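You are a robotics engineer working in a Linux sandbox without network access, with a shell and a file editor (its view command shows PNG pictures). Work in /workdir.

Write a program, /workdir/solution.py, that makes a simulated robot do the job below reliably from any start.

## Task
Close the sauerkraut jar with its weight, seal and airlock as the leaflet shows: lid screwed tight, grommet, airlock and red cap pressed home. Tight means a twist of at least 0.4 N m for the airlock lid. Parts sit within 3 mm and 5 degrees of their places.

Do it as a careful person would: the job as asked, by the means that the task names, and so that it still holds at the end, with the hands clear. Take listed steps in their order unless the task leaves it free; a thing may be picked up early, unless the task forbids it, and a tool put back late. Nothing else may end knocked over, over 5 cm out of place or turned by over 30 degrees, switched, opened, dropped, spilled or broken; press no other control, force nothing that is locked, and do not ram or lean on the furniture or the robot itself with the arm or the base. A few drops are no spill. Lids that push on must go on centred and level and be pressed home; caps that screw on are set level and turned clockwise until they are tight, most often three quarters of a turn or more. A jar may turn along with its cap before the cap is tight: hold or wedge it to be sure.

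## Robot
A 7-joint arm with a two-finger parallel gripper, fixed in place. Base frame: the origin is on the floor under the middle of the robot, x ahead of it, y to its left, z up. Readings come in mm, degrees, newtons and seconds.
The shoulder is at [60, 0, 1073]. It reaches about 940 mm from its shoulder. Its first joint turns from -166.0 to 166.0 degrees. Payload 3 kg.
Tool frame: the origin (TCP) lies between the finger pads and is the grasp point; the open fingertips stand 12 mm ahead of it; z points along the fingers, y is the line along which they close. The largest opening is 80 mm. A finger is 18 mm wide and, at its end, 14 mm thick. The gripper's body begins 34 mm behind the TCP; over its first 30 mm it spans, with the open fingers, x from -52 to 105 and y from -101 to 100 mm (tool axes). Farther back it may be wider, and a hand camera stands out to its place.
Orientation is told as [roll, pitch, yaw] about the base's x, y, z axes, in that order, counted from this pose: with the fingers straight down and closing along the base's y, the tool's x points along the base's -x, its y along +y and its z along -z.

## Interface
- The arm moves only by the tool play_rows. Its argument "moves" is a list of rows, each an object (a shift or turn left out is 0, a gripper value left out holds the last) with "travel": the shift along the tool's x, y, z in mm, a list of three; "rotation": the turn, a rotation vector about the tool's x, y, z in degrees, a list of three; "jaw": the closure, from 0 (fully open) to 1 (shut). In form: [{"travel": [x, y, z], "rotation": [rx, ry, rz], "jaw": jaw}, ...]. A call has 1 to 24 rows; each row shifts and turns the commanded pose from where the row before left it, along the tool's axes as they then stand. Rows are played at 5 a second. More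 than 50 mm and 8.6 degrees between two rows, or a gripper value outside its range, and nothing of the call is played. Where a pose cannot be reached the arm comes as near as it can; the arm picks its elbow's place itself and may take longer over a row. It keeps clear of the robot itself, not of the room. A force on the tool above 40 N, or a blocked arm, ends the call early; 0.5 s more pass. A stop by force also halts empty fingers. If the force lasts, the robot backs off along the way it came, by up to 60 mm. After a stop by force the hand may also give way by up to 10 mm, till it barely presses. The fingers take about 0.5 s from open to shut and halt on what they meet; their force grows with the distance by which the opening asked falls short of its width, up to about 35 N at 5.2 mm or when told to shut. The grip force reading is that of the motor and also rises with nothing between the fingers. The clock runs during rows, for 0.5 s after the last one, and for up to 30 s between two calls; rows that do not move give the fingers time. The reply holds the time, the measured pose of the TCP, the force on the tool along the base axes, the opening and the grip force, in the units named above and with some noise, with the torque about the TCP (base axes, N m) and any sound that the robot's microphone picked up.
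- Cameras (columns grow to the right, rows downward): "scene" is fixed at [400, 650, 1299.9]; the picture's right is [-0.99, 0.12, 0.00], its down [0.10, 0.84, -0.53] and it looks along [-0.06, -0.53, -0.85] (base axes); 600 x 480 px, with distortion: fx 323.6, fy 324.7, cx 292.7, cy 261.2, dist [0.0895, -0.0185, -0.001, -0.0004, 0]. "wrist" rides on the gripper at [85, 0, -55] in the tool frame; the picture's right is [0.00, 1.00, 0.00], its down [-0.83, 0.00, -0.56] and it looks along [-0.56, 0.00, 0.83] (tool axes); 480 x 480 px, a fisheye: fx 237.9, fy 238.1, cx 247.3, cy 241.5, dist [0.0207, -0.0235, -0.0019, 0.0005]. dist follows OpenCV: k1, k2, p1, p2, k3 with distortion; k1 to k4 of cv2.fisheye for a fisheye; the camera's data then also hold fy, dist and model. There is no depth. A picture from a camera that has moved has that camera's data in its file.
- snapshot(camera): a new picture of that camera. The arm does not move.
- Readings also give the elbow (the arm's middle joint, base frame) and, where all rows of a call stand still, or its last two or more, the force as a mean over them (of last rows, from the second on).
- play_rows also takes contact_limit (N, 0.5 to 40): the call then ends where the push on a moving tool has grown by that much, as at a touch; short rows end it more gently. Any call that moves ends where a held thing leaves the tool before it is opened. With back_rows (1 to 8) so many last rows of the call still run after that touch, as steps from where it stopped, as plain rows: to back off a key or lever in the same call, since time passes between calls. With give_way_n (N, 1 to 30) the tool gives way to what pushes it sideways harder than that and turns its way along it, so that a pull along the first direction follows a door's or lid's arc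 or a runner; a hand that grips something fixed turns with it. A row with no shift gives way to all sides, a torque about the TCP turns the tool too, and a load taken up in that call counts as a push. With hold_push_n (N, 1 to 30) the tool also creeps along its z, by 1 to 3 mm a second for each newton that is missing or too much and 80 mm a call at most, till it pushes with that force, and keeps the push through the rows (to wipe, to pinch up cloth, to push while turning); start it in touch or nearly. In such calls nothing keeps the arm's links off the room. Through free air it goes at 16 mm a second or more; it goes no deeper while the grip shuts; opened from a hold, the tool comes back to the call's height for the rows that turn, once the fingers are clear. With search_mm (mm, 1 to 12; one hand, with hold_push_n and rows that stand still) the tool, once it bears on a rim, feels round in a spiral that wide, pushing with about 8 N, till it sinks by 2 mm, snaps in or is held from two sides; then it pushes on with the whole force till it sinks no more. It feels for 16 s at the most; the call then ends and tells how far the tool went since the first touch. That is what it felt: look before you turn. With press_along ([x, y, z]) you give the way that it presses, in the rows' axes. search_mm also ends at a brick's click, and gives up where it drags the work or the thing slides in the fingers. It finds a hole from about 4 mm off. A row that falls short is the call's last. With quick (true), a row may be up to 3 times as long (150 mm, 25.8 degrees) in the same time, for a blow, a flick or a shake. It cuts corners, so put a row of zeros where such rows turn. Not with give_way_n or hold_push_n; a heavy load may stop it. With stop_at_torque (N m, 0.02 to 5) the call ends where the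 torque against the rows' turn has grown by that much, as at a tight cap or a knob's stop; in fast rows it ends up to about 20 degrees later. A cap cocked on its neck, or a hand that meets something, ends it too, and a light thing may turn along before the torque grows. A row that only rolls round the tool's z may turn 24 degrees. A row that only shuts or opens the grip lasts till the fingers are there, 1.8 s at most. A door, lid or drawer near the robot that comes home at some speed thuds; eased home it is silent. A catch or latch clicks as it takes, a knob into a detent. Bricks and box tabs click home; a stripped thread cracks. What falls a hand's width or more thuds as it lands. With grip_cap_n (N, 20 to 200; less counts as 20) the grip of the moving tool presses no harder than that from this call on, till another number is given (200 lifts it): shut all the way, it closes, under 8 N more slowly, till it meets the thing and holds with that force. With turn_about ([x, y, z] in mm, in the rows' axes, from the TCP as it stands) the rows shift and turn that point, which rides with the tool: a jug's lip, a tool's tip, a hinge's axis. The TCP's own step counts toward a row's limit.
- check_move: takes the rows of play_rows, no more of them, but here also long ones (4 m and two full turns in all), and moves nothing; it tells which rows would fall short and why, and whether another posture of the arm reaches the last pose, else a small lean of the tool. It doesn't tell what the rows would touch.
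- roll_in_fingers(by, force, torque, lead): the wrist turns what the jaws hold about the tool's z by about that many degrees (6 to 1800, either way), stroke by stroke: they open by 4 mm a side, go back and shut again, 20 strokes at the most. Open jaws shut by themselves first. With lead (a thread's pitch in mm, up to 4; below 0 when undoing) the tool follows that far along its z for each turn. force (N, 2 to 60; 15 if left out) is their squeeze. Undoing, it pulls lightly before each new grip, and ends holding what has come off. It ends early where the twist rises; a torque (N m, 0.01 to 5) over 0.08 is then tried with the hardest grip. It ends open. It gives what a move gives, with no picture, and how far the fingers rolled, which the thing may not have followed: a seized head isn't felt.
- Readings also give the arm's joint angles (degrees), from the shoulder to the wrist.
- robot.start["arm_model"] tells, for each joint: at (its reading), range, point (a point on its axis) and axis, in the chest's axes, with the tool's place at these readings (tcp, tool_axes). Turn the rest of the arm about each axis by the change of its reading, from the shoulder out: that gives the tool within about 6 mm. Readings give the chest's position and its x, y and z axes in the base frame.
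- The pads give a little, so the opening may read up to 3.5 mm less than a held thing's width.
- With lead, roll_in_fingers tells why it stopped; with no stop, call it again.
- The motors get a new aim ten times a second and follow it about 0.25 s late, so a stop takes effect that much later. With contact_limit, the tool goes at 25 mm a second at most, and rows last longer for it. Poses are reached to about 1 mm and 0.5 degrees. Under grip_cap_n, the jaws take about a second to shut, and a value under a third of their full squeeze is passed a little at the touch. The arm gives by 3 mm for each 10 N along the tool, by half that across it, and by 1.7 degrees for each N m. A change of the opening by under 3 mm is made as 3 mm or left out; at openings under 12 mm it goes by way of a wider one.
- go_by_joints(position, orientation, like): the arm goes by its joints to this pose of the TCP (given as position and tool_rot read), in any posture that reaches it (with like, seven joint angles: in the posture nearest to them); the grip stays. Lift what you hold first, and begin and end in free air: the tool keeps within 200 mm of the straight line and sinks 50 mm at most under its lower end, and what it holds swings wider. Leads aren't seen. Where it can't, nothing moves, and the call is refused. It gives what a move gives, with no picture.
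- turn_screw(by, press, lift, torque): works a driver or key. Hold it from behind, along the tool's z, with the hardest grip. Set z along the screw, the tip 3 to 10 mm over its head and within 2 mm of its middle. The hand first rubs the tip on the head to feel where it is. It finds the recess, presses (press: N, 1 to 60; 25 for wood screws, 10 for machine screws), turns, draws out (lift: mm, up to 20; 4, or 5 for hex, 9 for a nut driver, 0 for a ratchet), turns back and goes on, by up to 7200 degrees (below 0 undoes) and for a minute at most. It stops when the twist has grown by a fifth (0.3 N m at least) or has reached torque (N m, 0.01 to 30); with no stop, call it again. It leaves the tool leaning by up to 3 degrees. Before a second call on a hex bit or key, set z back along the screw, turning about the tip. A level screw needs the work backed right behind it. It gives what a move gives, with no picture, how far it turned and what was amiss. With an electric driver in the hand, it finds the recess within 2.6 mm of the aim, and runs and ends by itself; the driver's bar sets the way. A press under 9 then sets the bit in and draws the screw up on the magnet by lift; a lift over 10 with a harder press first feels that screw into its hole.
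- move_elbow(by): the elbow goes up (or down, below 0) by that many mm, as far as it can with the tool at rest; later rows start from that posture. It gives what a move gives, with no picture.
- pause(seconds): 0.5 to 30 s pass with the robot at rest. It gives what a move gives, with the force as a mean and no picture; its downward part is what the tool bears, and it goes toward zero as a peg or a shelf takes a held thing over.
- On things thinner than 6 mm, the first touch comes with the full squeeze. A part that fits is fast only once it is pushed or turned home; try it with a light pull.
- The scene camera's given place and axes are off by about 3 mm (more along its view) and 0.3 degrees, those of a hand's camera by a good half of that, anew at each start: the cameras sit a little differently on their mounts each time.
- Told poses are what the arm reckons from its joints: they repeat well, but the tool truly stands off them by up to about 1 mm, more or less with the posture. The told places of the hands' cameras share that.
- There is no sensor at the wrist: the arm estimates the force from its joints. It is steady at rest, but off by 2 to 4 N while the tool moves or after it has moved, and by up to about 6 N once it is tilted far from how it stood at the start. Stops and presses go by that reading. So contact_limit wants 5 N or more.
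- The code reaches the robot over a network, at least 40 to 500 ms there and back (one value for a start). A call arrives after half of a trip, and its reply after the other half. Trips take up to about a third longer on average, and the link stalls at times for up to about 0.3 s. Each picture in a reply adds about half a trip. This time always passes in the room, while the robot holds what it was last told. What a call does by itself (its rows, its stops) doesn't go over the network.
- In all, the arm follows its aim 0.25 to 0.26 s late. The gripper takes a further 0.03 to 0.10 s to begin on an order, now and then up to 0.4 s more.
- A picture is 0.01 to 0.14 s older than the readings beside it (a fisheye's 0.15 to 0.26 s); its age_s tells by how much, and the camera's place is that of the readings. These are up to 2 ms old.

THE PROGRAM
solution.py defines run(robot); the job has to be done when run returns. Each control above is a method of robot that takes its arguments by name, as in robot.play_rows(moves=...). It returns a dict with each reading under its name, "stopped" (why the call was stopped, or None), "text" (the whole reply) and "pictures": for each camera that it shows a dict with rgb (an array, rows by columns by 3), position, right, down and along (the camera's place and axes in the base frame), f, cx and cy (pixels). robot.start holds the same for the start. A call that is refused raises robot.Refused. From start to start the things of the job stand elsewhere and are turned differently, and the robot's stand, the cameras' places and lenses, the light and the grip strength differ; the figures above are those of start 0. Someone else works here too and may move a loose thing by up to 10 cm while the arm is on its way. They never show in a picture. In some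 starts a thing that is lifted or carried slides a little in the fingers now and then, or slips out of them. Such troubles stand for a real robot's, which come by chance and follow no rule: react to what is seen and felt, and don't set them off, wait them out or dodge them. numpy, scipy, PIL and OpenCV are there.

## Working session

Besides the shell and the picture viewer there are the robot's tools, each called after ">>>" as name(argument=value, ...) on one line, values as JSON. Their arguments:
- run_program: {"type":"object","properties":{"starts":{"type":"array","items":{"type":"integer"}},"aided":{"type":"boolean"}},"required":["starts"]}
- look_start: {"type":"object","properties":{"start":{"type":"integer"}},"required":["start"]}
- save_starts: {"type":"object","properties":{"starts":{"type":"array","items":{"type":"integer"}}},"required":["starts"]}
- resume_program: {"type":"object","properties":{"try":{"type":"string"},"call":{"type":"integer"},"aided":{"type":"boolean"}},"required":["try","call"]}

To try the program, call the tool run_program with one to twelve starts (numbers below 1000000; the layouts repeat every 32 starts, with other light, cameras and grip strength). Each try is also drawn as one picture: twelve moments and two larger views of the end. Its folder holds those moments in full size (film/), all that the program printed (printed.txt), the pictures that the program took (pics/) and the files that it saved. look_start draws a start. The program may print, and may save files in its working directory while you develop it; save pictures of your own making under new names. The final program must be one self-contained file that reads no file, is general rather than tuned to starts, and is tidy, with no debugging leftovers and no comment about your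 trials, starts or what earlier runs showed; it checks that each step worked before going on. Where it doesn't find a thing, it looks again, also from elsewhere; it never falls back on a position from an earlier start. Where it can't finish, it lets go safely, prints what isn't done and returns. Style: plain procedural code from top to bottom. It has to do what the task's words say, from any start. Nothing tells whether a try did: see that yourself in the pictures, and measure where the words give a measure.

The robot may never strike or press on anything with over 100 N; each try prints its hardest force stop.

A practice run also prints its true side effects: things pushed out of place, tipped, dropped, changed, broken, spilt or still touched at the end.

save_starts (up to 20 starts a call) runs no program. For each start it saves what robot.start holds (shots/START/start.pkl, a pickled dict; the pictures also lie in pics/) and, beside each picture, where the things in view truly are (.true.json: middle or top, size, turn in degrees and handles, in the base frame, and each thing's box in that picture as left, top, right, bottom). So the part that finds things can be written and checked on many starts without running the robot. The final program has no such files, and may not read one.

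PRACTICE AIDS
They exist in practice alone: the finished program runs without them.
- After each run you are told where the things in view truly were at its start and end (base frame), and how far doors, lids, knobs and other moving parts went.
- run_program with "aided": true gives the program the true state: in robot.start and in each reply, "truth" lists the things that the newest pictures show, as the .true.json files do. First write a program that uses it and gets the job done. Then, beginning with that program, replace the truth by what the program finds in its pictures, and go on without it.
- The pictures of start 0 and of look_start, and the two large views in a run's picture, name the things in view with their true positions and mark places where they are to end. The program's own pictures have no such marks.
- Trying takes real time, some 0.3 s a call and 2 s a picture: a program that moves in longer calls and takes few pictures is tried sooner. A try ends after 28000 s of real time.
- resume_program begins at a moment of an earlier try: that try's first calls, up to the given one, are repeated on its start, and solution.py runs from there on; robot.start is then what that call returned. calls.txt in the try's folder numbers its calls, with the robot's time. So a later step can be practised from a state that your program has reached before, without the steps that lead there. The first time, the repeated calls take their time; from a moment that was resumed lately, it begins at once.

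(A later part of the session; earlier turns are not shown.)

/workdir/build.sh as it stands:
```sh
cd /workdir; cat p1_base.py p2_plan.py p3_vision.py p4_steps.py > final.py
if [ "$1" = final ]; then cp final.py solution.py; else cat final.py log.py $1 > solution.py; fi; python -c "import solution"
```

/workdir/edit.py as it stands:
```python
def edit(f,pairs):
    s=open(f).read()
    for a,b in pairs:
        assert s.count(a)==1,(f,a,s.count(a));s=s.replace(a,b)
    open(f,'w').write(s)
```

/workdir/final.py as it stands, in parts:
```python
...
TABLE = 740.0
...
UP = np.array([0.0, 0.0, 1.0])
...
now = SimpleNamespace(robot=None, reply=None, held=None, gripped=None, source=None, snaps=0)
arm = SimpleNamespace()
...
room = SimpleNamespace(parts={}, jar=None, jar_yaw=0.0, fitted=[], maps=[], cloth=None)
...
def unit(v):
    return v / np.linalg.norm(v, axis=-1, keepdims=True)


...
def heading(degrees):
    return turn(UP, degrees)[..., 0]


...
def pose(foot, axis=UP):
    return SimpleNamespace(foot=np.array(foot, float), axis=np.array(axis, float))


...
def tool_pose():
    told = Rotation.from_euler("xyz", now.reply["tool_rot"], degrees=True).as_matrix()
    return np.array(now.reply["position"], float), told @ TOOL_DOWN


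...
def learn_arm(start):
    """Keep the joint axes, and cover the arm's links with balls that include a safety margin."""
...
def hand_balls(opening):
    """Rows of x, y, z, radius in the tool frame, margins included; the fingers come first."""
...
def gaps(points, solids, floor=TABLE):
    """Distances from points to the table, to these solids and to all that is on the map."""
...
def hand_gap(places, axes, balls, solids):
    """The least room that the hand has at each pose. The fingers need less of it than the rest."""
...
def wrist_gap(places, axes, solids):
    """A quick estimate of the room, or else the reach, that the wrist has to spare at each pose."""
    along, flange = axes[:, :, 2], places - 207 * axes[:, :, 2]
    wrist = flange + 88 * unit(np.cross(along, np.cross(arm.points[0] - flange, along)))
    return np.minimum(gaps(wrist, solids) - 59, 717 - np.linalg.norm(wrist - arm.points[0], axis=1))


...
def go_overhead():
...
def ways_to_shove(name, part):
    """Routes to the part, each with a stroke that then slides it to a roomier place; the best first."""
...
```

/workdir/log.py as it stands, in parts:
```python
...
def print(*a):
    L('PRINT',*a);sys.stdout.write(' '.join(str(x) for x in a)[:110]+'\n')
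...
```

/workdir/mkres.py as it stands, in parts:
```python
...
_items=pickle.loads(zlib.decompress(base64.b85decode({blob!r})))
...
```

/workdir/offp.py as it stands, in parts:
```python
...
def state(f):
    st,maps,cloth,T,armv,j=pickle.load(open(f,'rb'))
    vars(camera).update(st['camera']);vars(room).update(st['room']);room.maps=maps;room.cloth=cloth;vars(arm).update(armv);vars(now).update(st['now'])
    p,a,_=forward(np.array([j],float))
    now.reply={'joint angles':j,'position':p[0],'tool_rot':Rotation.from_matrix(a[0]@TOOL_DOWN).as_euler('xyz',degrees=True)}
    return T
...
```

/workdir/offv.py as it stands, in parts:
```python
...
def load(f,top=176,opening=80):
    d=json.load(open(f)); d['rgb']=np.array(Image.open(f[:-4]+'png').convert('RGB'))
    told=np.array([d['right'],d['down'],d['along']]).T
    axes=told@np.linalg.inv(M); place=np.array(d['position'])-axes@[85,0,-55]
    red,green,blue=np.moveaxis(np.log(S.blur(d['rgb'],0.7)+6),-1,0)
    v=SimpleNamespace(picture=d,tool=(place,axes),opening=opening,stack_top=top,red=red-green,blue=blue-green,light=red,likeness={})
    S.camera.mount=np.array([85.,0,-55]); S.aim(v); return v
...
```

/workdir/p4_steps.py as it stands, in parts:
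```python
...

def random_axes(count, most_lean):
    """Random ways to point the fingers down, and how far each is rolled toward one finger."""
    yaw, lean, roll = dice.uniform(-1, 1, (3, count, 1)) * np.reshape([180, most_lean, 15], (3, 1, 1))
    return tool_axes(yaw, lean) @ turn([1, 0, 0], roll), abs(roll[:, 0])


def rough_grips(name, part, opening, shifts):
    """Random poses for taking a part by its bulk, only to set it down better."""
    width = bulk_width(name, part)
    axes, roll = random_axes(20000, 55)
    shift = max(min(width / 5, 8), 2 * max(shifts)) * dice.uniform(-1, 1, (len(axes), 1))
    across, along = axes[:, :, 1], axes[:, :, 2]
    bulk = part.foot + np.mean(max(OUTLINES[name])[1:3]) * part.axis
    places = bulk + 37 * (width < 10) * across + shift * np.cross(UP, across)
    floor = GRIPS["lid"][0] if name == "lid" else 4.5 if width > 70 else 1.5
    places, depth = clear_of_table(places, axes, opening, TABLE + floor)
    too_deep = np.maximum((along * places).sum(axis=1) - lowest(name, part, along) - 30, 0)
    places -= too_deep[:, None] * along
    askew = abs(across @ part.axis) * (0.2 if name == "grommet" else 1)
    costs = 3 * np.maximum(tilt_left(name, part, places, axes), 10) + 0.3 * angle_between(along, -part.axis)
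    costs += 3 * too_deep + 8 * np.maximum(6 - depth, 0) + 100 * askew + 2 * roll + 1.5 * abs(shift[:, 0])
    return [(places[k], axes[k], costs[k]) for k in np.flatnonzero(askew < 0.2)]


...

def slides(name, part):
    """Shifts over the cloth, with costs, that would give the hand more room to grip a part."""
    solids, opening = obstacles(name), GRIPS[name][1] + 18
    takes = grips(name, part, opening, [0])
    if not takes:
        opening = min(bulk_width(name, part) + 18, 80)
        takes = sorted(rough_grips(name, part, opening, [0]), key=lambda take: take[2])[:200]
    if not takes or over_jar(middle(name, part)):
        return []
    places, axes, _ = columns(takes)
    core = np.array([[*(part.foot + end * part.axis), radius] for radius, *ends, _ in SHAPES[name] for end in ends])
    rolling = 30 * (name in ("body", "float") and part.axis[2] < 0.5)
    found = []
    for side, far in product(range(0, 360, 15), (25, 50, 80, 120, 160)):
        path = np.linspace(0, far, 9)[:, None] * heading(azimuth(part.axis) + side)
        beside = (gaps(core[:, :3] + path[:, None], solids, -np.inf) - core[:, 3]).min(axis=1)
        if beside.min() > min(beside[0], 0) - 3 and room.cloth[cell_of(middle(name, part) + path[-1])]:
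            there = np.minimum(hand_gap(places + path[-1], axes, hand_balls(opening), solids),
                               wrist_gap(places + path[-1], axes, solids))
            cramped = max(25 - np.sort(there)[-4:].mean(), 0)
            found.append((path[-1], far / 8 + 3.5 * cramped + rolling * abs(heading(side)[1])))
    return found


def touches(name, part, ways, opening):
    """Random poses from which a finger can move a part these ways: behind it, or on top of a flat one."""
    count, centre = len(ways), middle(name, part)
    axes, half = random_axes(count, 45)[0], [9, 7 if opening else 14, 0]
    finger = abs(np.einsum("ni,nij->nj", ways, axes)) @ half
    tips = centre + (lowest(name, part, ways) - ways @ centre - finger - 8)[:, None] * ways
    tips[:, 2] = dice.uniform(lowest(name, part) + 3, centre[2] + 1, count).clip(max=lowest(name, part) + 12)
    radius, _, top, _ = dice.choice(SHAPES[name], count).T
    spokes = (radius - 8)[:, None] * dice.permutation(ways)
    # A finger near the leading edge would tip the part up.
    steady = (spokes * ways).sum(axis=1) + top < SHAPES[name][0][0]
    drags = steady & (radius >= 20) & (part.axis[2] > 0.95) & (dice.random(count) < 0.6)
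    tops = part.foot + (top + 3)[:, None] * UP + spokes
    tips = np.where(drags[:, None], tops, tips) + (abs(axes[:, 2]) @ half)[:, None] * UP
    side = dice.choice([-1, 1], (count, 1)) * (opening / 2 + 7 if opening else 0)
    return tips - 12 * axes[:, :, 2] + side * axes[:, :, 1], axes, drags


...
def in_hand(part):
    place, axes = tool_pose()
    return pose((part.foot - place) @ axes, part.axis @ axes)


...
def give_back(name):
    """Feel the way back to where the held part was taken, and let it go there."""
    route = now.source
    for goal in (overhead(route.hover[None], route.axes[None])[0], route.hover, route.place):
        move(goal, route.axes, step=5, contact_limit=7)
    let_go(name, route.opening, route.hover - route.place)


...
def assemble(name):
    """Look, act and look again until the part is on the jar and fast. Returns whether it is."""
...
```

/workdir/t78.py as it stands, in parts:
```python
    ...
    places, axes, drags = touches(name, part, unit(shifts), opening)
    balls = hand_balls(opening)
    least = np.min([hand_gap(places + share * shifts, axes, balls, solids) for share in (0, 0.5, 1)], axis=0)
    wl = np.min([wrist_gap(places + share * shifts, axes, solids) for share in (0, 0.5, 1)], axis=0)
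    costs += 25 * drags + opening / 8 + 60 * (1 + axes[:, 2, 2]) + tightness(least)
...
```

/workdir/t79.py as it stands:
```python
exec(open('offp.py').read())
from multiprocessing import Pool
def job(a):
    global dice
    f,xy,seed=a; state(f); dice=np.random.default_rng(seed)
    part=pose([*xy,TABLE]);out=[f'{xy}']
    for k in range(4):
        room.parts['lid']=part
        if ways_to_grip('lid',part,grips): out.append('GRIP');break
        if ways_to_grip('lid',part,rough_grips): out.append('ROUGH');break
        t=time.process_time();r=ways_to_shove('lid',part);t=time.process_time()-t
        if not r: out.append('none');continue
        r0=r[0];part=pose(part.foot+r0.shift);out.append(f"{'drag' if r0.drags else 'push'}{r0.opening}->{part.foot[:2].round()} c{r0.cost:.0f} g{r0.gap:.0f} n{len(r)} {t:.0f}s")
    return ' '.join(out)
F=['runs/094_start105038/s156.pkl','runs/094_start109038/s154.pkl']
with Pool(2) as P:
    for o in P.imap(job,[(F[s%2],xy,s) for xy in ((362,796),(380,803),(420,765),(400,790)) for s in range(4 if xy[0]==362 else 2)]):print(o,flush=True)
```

```bash
cd /workdir && for r in 141006 141038 141070 141102; do echo == $r; awk '/>> assemble lid/{f=1} />> put_on lid/{f=0} f' runs/096_start$r/log.txt | grep -E "found|stroke|>>|PRINT|STOP|SHORT" | cut -c1-150; done; grep -H -E "SHORT|REFUSED" runs/096*/log.txt | cut -c1-200; grep -h " plan " runs/096*/log.txt | python -c "
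import sys,re,numpy as np
J=[]
for l in sys.stdin:
    m=re.search(r'joints (True|False) \[(.*)\]',l)
    if m: J.append([float(x) for x in m.group(2).split()])
J=np.array(J);print(len(J));print(np.histogram(J[:,5],[-40,-10,0,10,15,20,25,30,40,60,200])[0])"
python - <<'EOF'
import pickle,glob,numpy as np
for r in sorted(glob.glob('/workdir/runs/096*')):
    j=np.array([pickle.load(open(f,'rb'))['reply']['joint angles'] for f in sorted(glob.glob(r+'/v*.pkl'))])
    k=j[:,5].argmin();print(r[-6:],'least real joint 6 at pictures',j[k],'max|j5|',abs(j[:,4]).max())
EOF
```

```text
== 141006
[139 230s] >> assemble lid
[151 251s]  found v26 lid 0.80 [360. 798. 758.] 
[153 257s] >> shove lid
[153 257s]  stroke [-115.9  31.1  0. ] drags True 80 at [-56.8  6.7 45.7] y [-8.4 4.9 -2.2] z [ 4.3 3.6 -8.3] cost 150
[158 285s]  . [303.4 804.6 782.2] F [ 0.9 -0.5 2.4] Tz 0.25 80.0 None  STOP row 4: the force on the tool changed by as much as was aske
[161 294s]  SHORT [192. 836.1 812. ] [189.2, 835.8, 807.6] [80.5, 68.5, 5.4, 55.7, -46.1, 38.1, 50.6]
[174 317s]  found v28 lid 0.80 [360. 798. 759.] 
[187 339s]  found v30 lid 0.83 [360. 798. 758.] 
[189 346s] >> shove lid
[189 346s]  stroke [-115.9  31.1  0. ] drags True 0 at [ -3.5 -18.1 56.2] y [ 8. -5.7 1.9] z [ 2.9 0.9 -9.5] cost 150
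[194 375s]  . [356.7 780.1 793.6] F [ 0.1 -1.9 1.9] Tz 0.24 0.0 None  STOP row 4: the force on the tool changed by as much as was aske
[210 406s]  found v32 lid 0.84 [246. 829. 758.] 
[212 411s] >> pick lid
[222 427s] >> put_down lid
[228 442s] >> let_go lid foot [ 144.2 -255.2  0.8] true 
[243 466s]  found v36 lid 0.75 [493. 390. 758.] 
[245 472s] >> pick lid
== 141038
[142 212s] >> assemble lid
[154 232s]  found v26 lid 0.75 [362. 797. 759.] 
[156 238s] >> shove lid
[156 238s]  stroke [-115.9  31.1  0. ] drags True 80 at [-56.8  6.7 45.7] y [-8.4 4.9 -2.2] z [ 4.3 3.6 -8.3] cost 152
[161 266s]  . [305.2 804.4 783.9] F [0.2 1.7 2.6] Tz -0.05 80.0 None  STOP row 4: the force on the tool changed by as much as was aske
[164 275s]  SHORT [192.4 836.2 813.4] [189.2, 836.4, 809.5] [80.7, 68.2, 5.1, 55.9, -46.2, 37.8, 50.8]
[177 295s]  found v28 lid 0.84 [362. 798. 759.] 
[190 316s]  found v30 lid 0.76 [363. 798. 758.] 
[192 323s] >> shove lid
[192 323s]  stroke [-77.3 20.7  0. ] drags True 80 at [-56.3  7.6 47.7] y [ 8.5 -5.  1.7] z [ 3.8 3.4 -8.6] cost 159
[197 351s]  . [306.9 805.7 786.2] F [-1.5 1.2 2.5] Tz -0.06 80.0 None  STOP row 4: the force on the tool changed by as much as was aske
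[212 377s]  found v32 lid 0.83 [360. 799. 758.] 
[225 398s]  found v34 lid 0.77 [360. 799. 758.] 
[227 404s] >> shove lid
[227 404s]  stroke [-77.3 20.7  0. ] drags True 80 at [-33.8  3.4 47.9] y [ 9.1 -3.8 1.5] z [ 2.5 2.2 -9.4] cost 117
[232 432s]  . [326.4 803.5 786.9] F [-0.8 1.2 3.4] Tz -0.04 80.0 None  STOP row 4: the force on the tool changed by as much as was aske
[247 458s]  found v36 lid 0.82 [285. 821. 758.] 
[249 464s] >> shove lid
[249 464s]  stroke [-24.1  6.5  0. ] drags True 0 at [ 8.8 -14.5 56.2] y [-8.9 4.2 -1.6] z [ 2.7 2.1 -9.4] cost 58
[254 485s]  . [293.2 807.2 795.2] F [-1.6 0.5 1.4] Tz 0.04 0.0 None  STOP row 4: the force on the tool changed by as much as was aske
[269 510s]  found v38 lid 0.69 [263. 826. 758.] 
[271 516s] >> pick lid
== 141070
[142 268s] >> assemble lid
[154 291s]  found v26 lid 0.79 [362. 797. 758.] 
[156 298s] >> shove lid
[156 298s]  stroke [-115.9  31.1  0. ] drags True 80 at [-56.8  6.7 45.7] y [-8.4 4.9 -2.2] z [ 4.3 3.6 -8.3] cost 148
[164 336s]  SHORT [192.8 835.6 812.1] [189.4, 835.1, 808.3] [80.6, 68.1, 5.1, 56.3, -46.4, 37.7, 51.4]
[177 361s]  found v28 lid 0.81 [339. 808. 758.] 
[190 388s]  found v30 lid 0.72 [340. 807. 757.] 
[192 395s] >> pick lid
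[203 423s] >> put_down lid
[209 438s] >> let_go lid foot [ 142.8 -254.6  1. ] true 
[224 468s]  found v34 lid 0.82 [493. 387. 757.] 
[226 474s] >> pick lid
== 141102
[137 246s] >> assemble lid
[149 268s]  found v26 lid 0.78 [361. 797. 758.] 
[151 275s] >> shove lid
[151 275s]  stroke [-115.9  31.1  0. ] drags True 80 at [-56.8  6.7 45.7] y [-8.4 4.9 -2.2] z [ 4.3 3.6 -8.3] cost 153
[156 303s]  . [304.3 803.5 781.8] F [0.5 0. 1.9] Tz -0.13 79.8 None  STOP row 4: the force on the tool changed by as much as was aske
[172 337s]  found v28 lid 0.87 [362. 797. 758.] 
[185 361s]  found v30 lid 0.81 [362. 797. 758.] 
[187 368s] >> shove lid
[187 368s]  stroke [-115.9  31.1  0. ] drags True 0 at [ -3.5 -18.1 56.2] y [ 8. -5.7 1.9] z [ 2.9 0.9 -9.5] cost 143
[192 399s]  . [359.2 780.5 793.5] F [ 1.4 -1.7 1. ] Tz 0.06 0.0 None  STOP row 4: the force on the tool changed by as much as was aske
[208 432s]  found v32 lid 0.77 [248. 826. 758.] 
[210 438s] >> pick lid
[220 455s] >> put_down lid
[226 470s] >> let_go lid foot [ 143.8 -254.9  0.6] true 
[241 497s]  found v36 lid 0.80 [495. 390. 758.] 
[243 503s] >> pick lid
runs/096_start141006/log.txt:[19 29s]  SHORT [ 342. 626. 1100.] [347.6, 627.5, 1101.7] [70.5, 25.4, -6.6, 79.0, 2.8, 75.6, -1.7]
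runs/096_start141006/log.txt:[161 294s]  SHORT [192. 836.1 812. ] [189.2, 835.8, 807.6] [80.5, 68.5, 5.4, 55.7, -46.1, 38.1, 50.6]
runs/096_start141038/log.txt:[2 1s] REFUSED go_by_joints it found no way there; nothing moved
runs/096_start141038/log.txt:[164 275s]  SHORT [192.4 836.2 813.4] [189.2, 836.4, 809.5] [80.7, 68.2, 5.1, 55.9, -46.2, 37.8, 50.8]
runs/096_start141070/log.txt:[2 1s] REFUSED go_by_joints it found no way there; nothing moved
runs/096_start141070/log.txt:[164 336s]  SHORT [192.8 835.6 812.1] [189.4, 835.1, 808.3] [80.6, 68.1, 5.1, 56.3, -46.4, 37.7, 51.4]
606
[  0   0   0   0   1   4  18  54 241 288]
141000 least real joint 6 at pictures [-29.7  24.3  30.9 145.4 -43.1  18.3  70.5] max|j5| 69.7
141005 least real joint 6 at pictures [  0.5  11.3  18.4 157.6 -22.   19.7  -4.8] max|j5| 76.3
141006 least real joint 6 at pictures [ 55.1  35.6 -12.2 118.1  15.1  27.9   2. ] max|j5| 32.9
141020 least real joint 6 at pictures [  6.   27.6 -13.7 134.4  20.   19.6  35.3] max|j5| 45.1
141032 least real joint 6 at pictures [ -0.2  20.3  18.4 154.9 -45.3  15.9   1.9] max|j5| 67.6
141038 least real joint 6 at pictures [ 61.5  34.4  21.4 117.3 -22.4  32.3  68.8] max|j5| 44.7
141070 least real joint 6 at pictures [  38.2   34.6    3.4  118.8   -4.7   26.6 -165. ] max|j5| 65.9
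141102 least real joint 6 at pictures [ 38.9  34.7   2.8 118.3  -3.6  27.   14.5] max|j5| 69.4
```

```bash
cd /workdir && python - <<'EOF'
from edit import edit
edit('p4_steps.py',[
("""    tops = part.foot + (top + 3)[:, None] * UP + spokes
    tips = np.where(drags[:, None], tops, tips) + (abs(axes[:, 2]) @ half)[:, None] * UP
""","""    from_corner = np.einsum("nij,nj->ni", axes, np.sign(axes[:, 2]) * half)
    tops = part.foot + (top + 3)[:, None] * UP + spokes + from_corner
    tips = np.where(drags[:, None], tops, tips + from_corner * UP)
"""),
])
EOF
sed -n '/^def touches/,/^def approach/p' p4_steps.py; python mkres.py 096_start141006:153:lid 096_start141038:156:lid 096_start141070:156:lid 096_start141102:151:lid 094_start105038:179:lid 094_start109038:177:lid && sh build.sh ex6.py
```

```text
def touches(name, part, ways, opening):
    """Random poses from which a finger can move a part these ways: behind it, or on top of a flat one."""
    count, centre = len(ways), middle(name, part)
    axes, half = random_axes(count, 45)[0], [9, 7 if opening else 14, 0]
    finger = abs(np.einsum("ni,nij->nj", ways, axes)) @ half
    tips = centre + (lowest(name, part, ways) - ways @ centre - finger - 8)[:, None] * ways
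    tips[:, 2] = dice.uniform(lowest(name, part) + 3, centre[2] + 1, count).clip(max=lowest(name, part) + 12)
    radius, _, top, _ = dice.choice(SHAPES[name], count).T
    spokes = (radius - 8)[:, None] * dice.permutation(ways)
    # A finger near the leading edge would tip the part up.
    steady = (spokes * ways).sum(axis=1) + top < SHAPES[name][0][0]
    drags = steady & (radius >= 20) & (part.axis[2] > 0.95) & (dice.random(count) < 0.6)
    from_corner = np.einsum("nij,nj->ni", axes, np.sign(axes[:, 2]) * half)
    tops = part.foot + (top + 3)[:, None] * UP + spokes + from_corner
    tips = np.where(drags[:, None], tops, tips + from_corner * UP)
    side = dice.choice([-1, 1], (count, 1)) * (opening / 2 + 7 if opening else 0)
    return tips - 12 * axes[:, :, 2] + side * axes[:, :, 1], axes, drags


def ways_to_shove(name, part):
    """Routes to the part, each with a stroke that then slides it to a roomier place; the best first."""
    solids, found, options = obstacles(name), [], slides(name, part)
    for opening in (0, 80) if options else ():
        shifts, costs = columns([options[k] for k in dice.integers(len(options), size=200000)])
        places, axes, drags = touches(name, part, unit(shifts), opening)
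        balls, stroke = hand_balls(opening), [places + share * shifts for share in (0, 0.5, 1)]
        spare = np.min([wrist_gap(along, axes, solids) for along in stroke], axis=0)
        free = np.flatnonzero(spare > -10)[:12000]
        least = np.min([hand_gap(along[free], axes[free], balls, solids) for along in stroke], axis=0)
        costs += 25 * drags + opening / 8 + 60 * (1 + axes[:, 2, 2]) + 20 * abs(axes[:, 2, 1])
        costs[free] += tightness(least) + 2 * np.maximum(5 - spare[free], 0)
        free = free[least > 0]
        routes = plan([(places[k], axes[k], costs[k]) for k in free], balls, obstacles(), 45, most=200)
        for route in routes:
            route.shift, route.drags, route.opening = shifts[free[route.choice]], drags[free[route.choice]], opening
        if routes:
            joints, ends, axes = columns([(route.joints, route.place + route.shift, route.axes) for route in routes])
            found += [route for route, gap in zip(routes, follow(joints, ends, axes, balls, solids, 10)[1]) if gap > 0]
    return sorted(found, key=lambda route: route.cost)


def approach(name, route):
096_start141006:153:lid 153 153 256.9 s play_rows
096_start141038:156:lid 156 156 255.7 s play_rows
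096_start141070:156:lid 156 156 315.5 s play_rows
096_start141102:151:lid 151 151 274.7 s play_rows
094_start105038:179:lid 179 179 366.0 s play_rows
094_start109038:177:lid 177 177 365.5 s play_rows
1496244
```

>>> resume_program(try="096_start141006", call=153, aided=true)

```text
start 141006: the program ran to its end; ended at 363 s after 50 calls; force stops 0; side effects: kj lid is still touched; picture: runs/097_start141006/film.png
truly, at the start (base frame, mm): glass pickling weight middle [8.0, 681.0, 758.0], turned -169.0 degrees; jar seal middle [143.0, 551.0, 746.0], turned -59.0 degrees; airlock float middle [243.0, 770.0, 765.0], turned -74.0 degrees; airlock lid middle [362.0, 796.0, 758.0], turned 176.0 degrees; rubber grommet middle [237.0, 631.0, 749.0], turned -41.0 degrees; airlock body middle [500.0, 652.0, 757.0], turned -166.0 degrees; airlock cap middle [171.0, 797.0, 746.0], turned -91.0 degrees; sauerkraut jar middle [350.0, 645.0, 832.0], turned 0.0 degrees
truly, at the end (base frame, mm): glass pickling weight middle [351.0, 646.0, 884.0], turned 160.0 degrees; jar seal middle [350.0, 644.0, 912.0], turned -74.0 degrees; airlock float middle [243.0, 770.0, 765.0], turned -74.0 degrees; airlock lid middle [286.0, 815.0, 803.0], turned 169.0 degrees; rubber grommet middle [237.0, 631.0, 749.0], turned -41.0 degrees; airlock body middle [500.0, 652.0, 757.0], turned -166.0 degrees; airlock cap middle [171.0, 797.0, 746.0], turned -91.0 degrees; sauerkraut jar middle [350.0, 645.0, 832.0], turned 0.0 degrees; drying block middle [510.0, 845.0, 752.0], turned 0.0 degrees; airlock leaflet middle [138.0, 1014.0, 873.0], turned 2.0 degrees
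GOT lid err [-0.9  1.1 -0.4] tilt 0.3/0 [-0.3 -0.  -1. ]
```

>>> resume_program(try="096_start141038", call=156, aided=true)

```text
start 141038: the program ran to its end; ended at 501 s after 134 calls; force stops 0; side effects: none; picture: runs/098_start141038/film.png
truly, at the start (base frame, mm): glass pickling weight middle [8.0, 681.0, 758.0], turned -169.0 degrees; jar seal middle [143.0, 551.0, 746.0], turned -59.0 degrees; airlock float middle [243.0, 770.0, 765.0], turned -74.0 degrees; airlock lid middle [362.0, 796.0, 758.0], turned 176.0 degrees; rubber grommet middle [237.0, 631.0, 749.0], turned -41.0 degrees; airlock body middle [500.0, 652.0, 757.0], turned -166.0 degrees; airlock cap middle [171.0, 797.0, 746.0], turned -91.0 degrees
truly, at the end (base frame, mm): glass pickling weight middle [351.0, 645.0, 884.0], turned 161.0 degrees; jar seal middle [350.0, 645.0, 912.0], turned -73.0 degrees; airlock float middle [243.0, 770.0, 765.0], turned -74.0 degrees; airlock lid middle [419.0, 392.0, 758.0], turned 37.0 degrees; rubber grommet middle [237.0, 631.0, 749.0], turned -41.0 degrees; airlock body middle [500.0, 652.0, 757.0], turned -166.0 degrees; airlock cap middle [171.0, 797.0, 746.0], turned -91.0 degrees; sauerkraut jar middle [350.0, 645.0, 832.0], turned 0.0 degrees
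Trouble with the lid: the lid has moved
Trouble with the lid: the lid has moved
Trouble with the lid: the lid has moved
```

>>> resume_program(try="094_start105038", call=179, aided=true)

```text
start 105038: the program ran to its end; ended at 554 s after 81 calls; force stops 0; side effects: none; picture: runs/099_start105038/film.png
truly, at the start (base frame, mm): glass pickling weight middle [8.0, 681.0, 758.0], turned -169.0 degrees; jar seal middle [143.0, 551.0, 746.0], turned -59.0 degrees; airlock float middle [243.0, 770.0, 765.0], turned -74.0 degrees; airlock lid middle [362.0, 796.0, 758.0], turned 176.0 degrees; rubber grommet middle [237.0, 631.0, 749.0], turned -41.0 degrees; airlock body middle [500.0, 652.0, 757.0], turned -166.0 degrees; airlock cap middle [171.0, 797.0, 746.0], turned -91.0 degrees
truly, at the end (base frame, mm): glass pickling weight middle [351.0, 646.0, 884.0], turned 160.0 degrees; jar seal middle [351.0, 645.0, 912.0], turned -75.0 degrees; airlock float middle [243.0, 770.0, 765.0], turned -74.0 degrees; airlock lid middle [407.0, 805.0, 758.0], turned 174.0 degrees; rubber grommet middle [237.0, 631.0, 749.0], turned -41.0 degrees; airlock body middle [500.0, 652.0, 757.0], turned -166.0 degrees; airlock cap middle [171.0, 797.0, 746.0], turned -91.0 degrees; sauerkraut jar middle [350.0, 645.0, 832.0], turned 0.0 degrees; drying block middle [510.0, 845.0, 752.0], turned 0.0 degrees
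Trouble with the lid: there is no clear way
Trouble with the lid: there is no clear way
Trouble with the lid: there is no clear way
Trouble with the lid: there is no clear way
```

```bash
cd /workdir && for r in 098_start141038 099_start105038; do echo == $r; cat runs/$r/log.txt | grep -E "found|stroke|>>|PRINT|STOP|SHORT|fit pick|hold_push| plan .* n=[0-9] " | cut -c1-170; done
```

```text
== 098_start141038
[3 264s] >> assemble lid
[14 279s]  found v3 lid 0.54 [359. 798. 759.] err [-3.  2.1 1.2] tilt 0.0/0
[16 286s] >> shove lid
[16 286s]  stroke [-77.3 20.7  0. ] drags True 80 at [-46.9 28.3 57.3] y [ 6.8 -7.3 -0.5] z [ 3.1 3.5 -8.8] cost 156
[21 313s]  . [312.5 827. 796.2] F [-0.1 1.3 3. ] Tz -0.01 80.0 [ 12 151 758] 0  STOP row 4: the force on the tool changed by as much as was aske
[22 317s]  . [236.5 847. 796.1] F [0.5 0. 6.2] Tz -0.07 80.0 [-61 168 758] 0 {'hold_push_n': 6} 
[36 340s]  found v5 lid 0.43 [291. 814. 758.] err [ 2.9 0.7 -0.4] tilt 0.0/0
[38 345s] >> pick lid
[43 352s]  fit pick lid v6 score 0.87 moved [-4.3 2.9 -0.1] 0.0deg err [-1.5 3.7 -0.5] tilt 0.0/0
[43 352s] PRINT Trouble with the lid: the lid has moved
[43 352s] >> back_off lid
[57 374s]  found v8 lid 0.42 [290. 813. 758.] err [ 1.8 -0.4 -0. ] tilt 0.0/0
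[59 379s] >> pick lid
[64 389s]  fit pick lid v9 score 0.76 moved [ 0.7 0.2 -0.1] 0.0deg err [ 2.5 -0.2 -0.1] tilt 0.0/0
[69 396s] >> put_down lid
[75 410s] >> let_go lid foot [ 144.2 -255.8  1. ] err [ 0.4 1.2 -1.5] tilt 1.2/1 true [ 143 -256 761]
[90 432s]  found v12 lid 0.36 [493. 390. 758.] err [-0.5 -2.2 -0.2] tilt 0.0/0
[92 436s] >> pick lid
[97 442s]  fit pick lid v13 score 0.00 moved [0. 0. 0.] 0.0deg err [74.5 -2.2 -0.2] tilt 0.0/0
[97 442s] PRINT Trouble with the lid: the lid has moved
[97 442s] >> back_off lid
[111 463s]  found v15 lid 0.38 [419. 391. 759.] err [ 0.4 -0.5 0.8] tilt 0.0/0
[124 486s]  found v17 lid 0.42 [417. 395. 757.] err [-1.8 2.7 -0.6] tilt 0.0/0
[126 490s] >> pick lid
[131 496s]  fit pick lid v18 score 0.81 moved [ 3.5 -3.2 -0.2] 0.0deg err [ 1.8 -0.5 -0.8] tilt 0.0/0
[131 496s] PRINT Trouble with the lid: the lid has moved
[131 496s] >> back_off lid
== 099_start105038
[3 368s] >> assemble lid
[14 387s]  found v3 lid 0.81 [385. 800. 758.] err [-0.4 -0.3 -0.2] tilt 0.0/0
[16 392s] >> shove lid
[16 392s]  plan 0.5s n=9 cost 271 gap 2 slant 20 joints False [ 69.  76.  14.  43. -39.  56. -145.]
[16 392s]  stroke [24.1 6.5 0. ] drags False 80 at [-107.1  0.  26.4] y [-9.1 4.2 0.1] z [ 1.  2.4 -9.7] cost 241
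[22 419s]  . [307.9 808.3 767.2] F [ 1.8 -2.7 -2.3] Tz -0.13 80.0 [ 57 160 758] 0  STOP row 7: the arm was blocked (hand on something outside); the
[36 444s]  found v5 lid 0.82 [406. 805. 758.] err [-0.9 -0.3 -0.1] tilt 0.0/0
[38 450s] >> shove lid
[38 450s] PRINT Trouble with the lid: there is no clear way
[38 450s] >> back_off lid
[50 477s]  found v7 lid 0.77 [406. 805. 758.] err [-0.7 -0.1 -0.1] tilt 0.0/0
[52 482s] >> shove lid
[52 482s] PRINT Trouble with the lid: there is no clear way
[52 482s] >> back_off lid
[64 510s]  found v9 lid 0.77 [406. 805. 758.] err [-0.8 -0.  0.1] tilt 0.0/0
[66 514s] >> shove lid
[66 514s] PRINT Trouble with the lid: there is no clear way
[66 514s] >> back_off lid
[78 538s]  found v11 lid 0.79 [406. 805. 758.] err [-0.9 -0.1 -0. ] tilt 0.0/0
[80 543s] >> shove lid
[80 543s] PRINT Trouble with the lid: there is no clear way
[80 543s] >> back_off lid
```

```bash
cd /workdir && grep RESUMED runs/098_start141038/log.txt; python - <<'EOF'
from edit import edit
edit('p4_steps.py',[
("random_axes(count, 45)[0]","random_axes(count, 70)[0]"),
("""    found = []
    for side, far in product(range(0, 360, 15), (25, 50, 80, 120, 160)):""","""    balls = hand_balls(opening)
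    found, at_present = [], cramped(places, axes, balls, solids)
    for side, far in product(range(0, 360, 15), (25, 50, 80, 120, 160)):"""),
("""            there = np.minimum(hand_gap(places + path[-1], axes, hand_balls(opening), solids),
                               wrist_gap(places + path[-1], axes, solids))
            cramped = max(25 - np.sort(there)[-4:].mean(), 0)
            found.append((path[-1], far / 8 + 2.5 * cramped + rolling * abs(heading(side)[1])))
""".replace('2.5','3.5'),"""            there = cramped(places + path[-1], axes, balls, solids)
            if there <= at_present:
                found.append((path[-1], far / 8 + 3.5 * there + rolling * abs(heading(side)[1])))
"""),
("""def slides(name, part):""","""def cramped(places, axes, balls, solids):
    \"\"\"How much the roomiest of these poses lack of a comfortable room for hand and wrist.\"\"\"
    room_left = np.minimum(hand_gap(places, axes, balls, solids), wrist_gap(places, axes, solids))
    return max(25 - np.sort(room_left)[-4:].mean(), 0)


def slides(name, part):"""),
])
EOF
sh build.sh final; sed -i 's/for xy in .*for s in range(4 if xy\[0\]==362 else 2)/for xy in ((362,796),(385,800),(406,805),(420,765),(430,800),(390,840),(370,770)) for s in range(2)/' t79.py; sed -i "s/c{r0.cost:.0f} g/slant{angle_between(r0.axes[:,2],-UP):.0f} c{r0.cost:.0f} g/" t79.py; tail -2 t79.py; time python t79.py
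```

```text
[0 262s] RESUMED lid 256.9 261.8
with Pool(2) as P:
    for o in P.imap(job,[(F[s%2],xy,s) for xy in ((362,796),(385,800),(406,805),(420,765),(430,800),(390,840),(370,770)) for s in range(2)]):print(o,flush=True)
(362, 796) drag80->[285. 817.] slant14 c133 g5 n118 11s GRIP
(362, 796) drag80->[246. 827.] slant15 c123 g9 n108 11s GRIP
(385, 800) drag80->[337. 813.] slant19 c202 g2 n7 9s ROUGH
(385, 800) drag80->[363. 812.] slant14 c234 g6 n6 8s drag80->[286. 833.] slant11 c178 g14 n31 8s GRIP
(406, 805) none none none none
(406, 805) none none none none
(420, 765) drag80->[395. 765.] slant15 c276 g4 n1 9s none none drag80->[315. 765.] slant18 c199 g7 n2 8s
(420, 765) none none none none
(430, 800) none none none none
(430, 800) none none none none
(390, 840) none none none none
(390, 840) none none none none
(370, 770) drag80->[346. 764.] slant18 c208 g2 n10 7s ROUGH
(370, 770) drag80->[346. 764.] slant10 c191 g13 n8 6s ROUGH
real	4m28.366s
user	8m34.647s
sys	0m6.678s
```

```bash
cd /workdir && python - <<'EOF'
from edit import edit
edit('p4_steps.py',[
("random_axes(count, 70)[0]","random_axes(count, 45, 40)[0]"),
("def random_axes(count, most_lean):","def random_axes(count, most_lean, most_roll):"),
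("[180, most_lean, 15]","[180, most_lean, most_roll]"),
("random_axes(20000, 55)","random_axes(20000, 55, 15)"),
("size=200000","size=400000"),
])
EOF
sh build.sh final; time python t79.py
```

```text
(362, 796) drag0->[285. 817.] slant34 c139 g13 n132 17s GRIP
(362, 796) drag80->[285. 817.] slant25 c152 g7 n170 17s GRIP
(385, 800) drag80->[335. 800.] slant17 c217 g3 n5 16s ROUGH
(385, 800) drag80->[230. 841.] slant25 c190 g4 n13 15s GRIP
(406, 805) none drag80->[381. 805.] slant20 c271 g4 n2 9s drag80->[301. 805.] slant11 c194 g8 n3 16s GRIP
(406, 805) none none none none
(420, 765) none none none none
(420, 765) none none none none
(430, 800) none none none none
(430, 800) none none none none
(390, 840) none none none none
(390, 840) none none none none
(370, 770) drag80->[346. 764.] slant20 c199 g13 n18 11s ROUGH
(370, 770) drag80->[346. 764.] slant15 c198 g9 n24 10s ROUGH
real	6m9.728s
user	11m55.709s
sys	0m7.378s
```

```bash
cd /workdir && cat > t81.py <<'EOF'
src=open('offp.py').read()
import sys
exec(src)
from multiprocessing import Pool
_wg=wrist_gap
def job(a):
    global dice,wrist_gap
    f,xy,seed,cut=a; state(f); dice=np.random.default_rng(seed)
    arm.balls=[(l,c,r-cut) for l,c,r in arm.balls]
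    def wrist_gap(places, axes, solids):
        along, flange = axes[:, :, 2], places - 207 * axes[:, :, 2]
        wrist = flange + 88 * unit(np.cross(along, np.cross(arm.points[0] - flange, along)))
        return np.minimum(gaps(wrist, solids) - 59+cut, 717 - np.linalg.norm(wrist - arm.points[0], axis=1))
    part=pose([*xy,TABLE]);out=[f'{xy} cut {cut}']
    room.parts['lid']=part
    r=ways_to_shove('lid',part)
    out.append(f'opts {len(slides("lid",part))}')
    if r:
        r0=r[0];part=pose(part.foot+r0.shift);out.append(f"{'drag' if r0.drags else 'push'}{r0.opening}->{part.foot[:2].round()} z{r0.axes[:,2]*10} yz{r0.axes[2,1]*10:.0f} c{r0.cost:.0f} g{r0.gap:.0f} n{len(r)}")
    return ' '.join(out)
F=['runs/094_start105038/s156.pkl','runs/094_start109038/s154.pkl']
with Pool(2) as P:
    for o in P.imap(job,[(F[0],xy,0,cut) for xy in ((406,805),(420,765),(430,800),(390,840)) for cut in (6,20)]):print(o,flush=True)
EOF
time python t81.py
```

```text
(406, 805) cut 6 opts 28 drag80->[286. 805.] z[-2.1  3.  -9.3] yz-2 c180 g9 n6
(406, 805) cut 20 opts 27 drag80->[286. 805.] z[-1.6  3.4 -9.3] yz-1 c170 g6 n48
(420, 765) cut 6 opts 8
(420, 765) cut 20 opts 7 push80->[396. 771.] z[-3.2  5.5 -7.8] yz-5 c171 g13 n10
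(430, 800) cut 6 opts 41
(430, 800) cut 20 opts 39 drag80->[487. 743.] z[-1.5  5.7 -8.1] yz-5 c196 g10 n21
(390, 840) cut 6 opts 32
(390, 840) cut 20 opts 34 drag0->[368. 852.] z[ 6.6  3.6 -6.6] yz4 c306 g3 n1
real	0m56.452s
user	1m47.334s
sys	0m1.240s
```

```bash
cd /workdir && python - <<'EOF'
from edit import edit
edit('p4_steps.py',[
("random_axes(count, 45, 40)[0]","random_axes(count, 45)[0]"),
("def random_axes(count, most_lean, most_roll):","def random_axes(count, most_lean):"),
("[180, most_lean, most_roll]","[180, most_lean, 15]"),
("random_axes(20000, 55, 15)","random_axes(20000, 55)"),
("if there <= at_present:","if there < at_present + 1:"),
])
EOF
python mkres.py 096_start141038:156:lid 096_start141070:156:lid 094_start105038:179:lid && sh build.sh ex6.py
```

```text
096_start141038:156:lid 156 156 255.7 s play_rows
096_start141070:156:lid 156 156 315.5 s play_rows
094_start105038:179:lid 179 179 366.0 s play_rows
748717
```

>>> resume_program(try="096_start141038", call=156, aided=true)

```text
start 141038: the program ran to its end; ended at 367 s after 51 calls; force stops 0; side effects: kj lid is still touched; picture: runs/100_start141038/film.png
truly, at the start (base frame, mm): glass pickling weight middle [8.0, 681.0, 758.0], turned -169.0 degrees; jar seal middle [143.0, 551.0, 746.0], turned -59.0 degrees; airlock float middle [243.0, 770.0, 765.0], turned -74.0 degrees; airlock lid middle [362.0, 796.0, 758.0], turned 176.0 degrees; rubber grommet middle [237.0, 631.0, 749.0], turned -41.0 degrees; airlock body middle [500.0, 652.0, 757.0], turned -166.0 degrees; airlock cap middle [171.0, 797.0, 746.0], turned -91.0 degrees
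truly, at the end (base frame, mm): glass pickling weight middle [351.0, 645.0, 884.0], turned 161.0 degrees; jar seal middle [350.0, 645.0, 912.0], turned -73.0 degrees; airlock float middle [242.0, 768.0, 765.0], turned -73.0 degrees; airlock lid middle [249.0, 824.0, 803.0], turned 169.0 degrees; rubber grommet middle [237.0, 631.0, 749.0], turned -41.0 degrees; airlock body middle [500.0, 652.0, 757.0], turned -166.0 degrees; airlock cap middle [171.0, 797.0, 746.0], turned -91.0 degrees; sauerkraut jar middle [350.0, 645.0, 832.0], turned 0.0 degrees; airlock leaflet middle [138.0, 1014.0, 873.0], turned 2.0 degrees; drying block middle [510.0, 845.0, 752.0], turned 0.0 degrees
GOT lid err [-0.   1.5 -0.8] tilt 0.1/0 [-0.4  0.  -0.9]
```

>>> resume_program(try="094_start105038", call=179, aided=true)

```text
start 105038: the program ran to its end; ended at 475 s after 50 calls; force stops 0; side effects: kj lid is still touched; picture: runs/101_start105038/film.png
truly, at the start (base frame, mm): glass pickling weight middle [8.0, 681.0, 758.0], turned -169.0 degrees; jar seal middle [143.0, 551.0, 746.0], turned -59.0 degrees; airlock float middle [243.0, 770.0, 765.0], turned -74.0 degrees; airlock lid middle [362.0, 796.0, 758.0], turned 176.0 degrees; rubber grommet middle [237.0, 631.0, 749.0], turned -41.0 degrees; airlock body middle [500.0, 652.0, 757.0], turned -166.0 degrees; airlock cap middle [171.0, 797.0, 746.0], turned -91.0 degrees
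truly, at the end (base frame, mm): glass pickling weight middle [351.0, 646.0, 884.0], turned 161.0 degrees; jar seal middle [349.0, 645.0, 912.0], turned -73.0 degrees; airlock float middle [243.0, 770.0, 765.0], turned -74.0 degrees; airlock lid middle [306.0, 801.0, 804.0], turned 173.0 degrees; rubber grommet middle [237.0, 631.0, 749.0], turned -41.0 degrees; airlock body middle [500.0, 652.0, 757.0], turned -166.0 degrees; airlock cap middle [171.0, 797.0, 746.0], turned -91.0 degrees; sauerkraut jar middle [350.0, 645.0, 832.0], turned 0.0 degrees; drying block middle [510.0, 845.0, 752.0], turned 0.0 degrees; airlock leaflet middle [138.0, 1014.0, 873.0], turned 2.0 degrees
GOT lid err [ 0.1 -0.7 -0.2] tilt 0.1/0 [-0.3 -0.  -1. ]
```

```bash
cd /workdir && python - <<'EOF'
from edit import edit
edit('p4_steps.py',[
("if beside.min() > min(beside[0], 0) - 3 and","if beside.min() > min(beside[0] - 3, 3) and"),
])
EOF
grep ">> put_on cap" runs/096_start141000/log.txt; N=$(grep ">> put_on cap" runs/096_start141000/log.txt | sed 's/\[\([0-9]*\).*/\1/'); python mkres.py 096_start141000:$N:cap:full; cat >> ex6.py <<'EOF'

def _run(robot):
    t,name,full,(st,maps,cloth,T,armv,j)=_items[0]
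    vars(camera).update(st['camera']);vars(room).update(st['room']);vars(now).update(st['now']);learn_arm(robot.start)
    room.maps,room.cloth=maps,cloth;now.robot,now.reply=robot,robot.start
    p,a=tool_pose()
    now.held=in_hand(pose([374,155,p[2]-1.3-6.5]));now.gripped=now.held,None
    now.source=SimpleNamespace(place=np.array([374,155,754.5]),hover=np.array([374,155,800.]),axes=a,opening=56.5)
    if robot.start['clock']>765:
        print(assemble('cap'));go_overhead()
    else:
        give_back('cap');print(now.reply['position'],now.reply['opening']);go_overhead();print(now.reply['position'],now.reply['joint angles'])
EOF
sh build.sh ex6.py
```

```text
[429 864s] >> put_on cap
096_start141000:429:cap:full 429 429 864.2 s play_rows
244399
```

>>> resume_program(try="087_start113032", call=479)

```text
start 113032: the program ran to its end; ended at 924 s after 101 calls; force stops 0; side effects: none; picture: runs/102_start113032/film.png
truly, at the start (base frame, mm): glass pickling weight middle [486.0, 68.0, 758.0], turned -17.0 degrees; jar seal middle [708.0, 213.0, 746.0], turned 110.0 degrees; airlock float middle [586.0, 205.0, 765.0], turned 25.0 degrees; airlock lid middle [599.0, -197.0, 758.0], turned 94.0 degrees; rubber grommet middle [861.0, -145.0, 749.0], turned 27.0 degrees; airlock body middle [814.0, 63.0, 757.0], turned 119.0 degrees; airlock cap middle [374.0, 155.0, 746.0], turned -128.0 degrees; sauerkraut jar middle [595.0, 0.0, 832.0], turned -90.0 degrees
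truly, at the end (base frame, mm): glass pickling weight middle [595.0, -1.0, 884.0], turned 69.0 degrees; airlock lid middle [595.0, 0.0, 921.0], turned -77.0 degrees; rubber grommet middle [595.0, 0.0, 941.0], turned 32.0 degrees; airlock body middle [595.0, 0.0, 974.0], turned 83.0 degrees; airlock cap middle [595.0, 0.0, 1013.0], turned 34.0 degrees; sauerkraut jar middle [595.0, 0.0, 832.0], turned -95.0 degrees
Trouble with the cap: the cap did not go in
cap: seen 5.4 mm from its place
True
```

>>> resume_program(try="087_start113032", call=478)

```text
start 113032: the program ran to its end; ended at 799 s after 20 calls; force stops 0; side effects: none; picture: runs/103_start113032/film.png
truly, at the start (base frame, mm): glass pickling weight middle [486.0, 68.0, 758.0], turned -17.0 degrees; jar seal middle [708.0, 213.0, 746.0], turned 110.0 degrees; airlock float middle [586.0, 205.0, 765.0], turned 25.0 degrees; airlock lid middle [599.0, -197.0, 758.0], turned 94.0 degrees; rubber grommet middle [861.0, -145.0, 749.0], turned 27.0 degrees; airlock body middle [814.0, 63.0, 757.0], turned 119.0 degrees; airlock cap middle [374.0, 155.0, 746.0], turned -128.0 degrees; sauerkraut jar middle [595.0, 0.0, 832.0], turned -90.0 degrees
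truly, at the end (base frame, mm): glass pickling weight middle [595.0, -1.0, 884.0], turned 69.0 degrees; airlock lid middle [595.0, 0.0, 921.0], turned -77.0 degrees; rubber grommet middle [595.0, 0.0, 941.0], turned 32.0 degrees; airlock body middle [595.0, 0.0, 974.0], turned 83.0 degrees; airlock cap middle [375.0, 155.0, 746.0], turned -127.0 degrees
[373.3, 155.3, 800.5] 56.4
[292.6, 370.2, 1317.0] [40.6, -27.4, 10.6, 112.7, 11.3, 83.0, -7.3]
```

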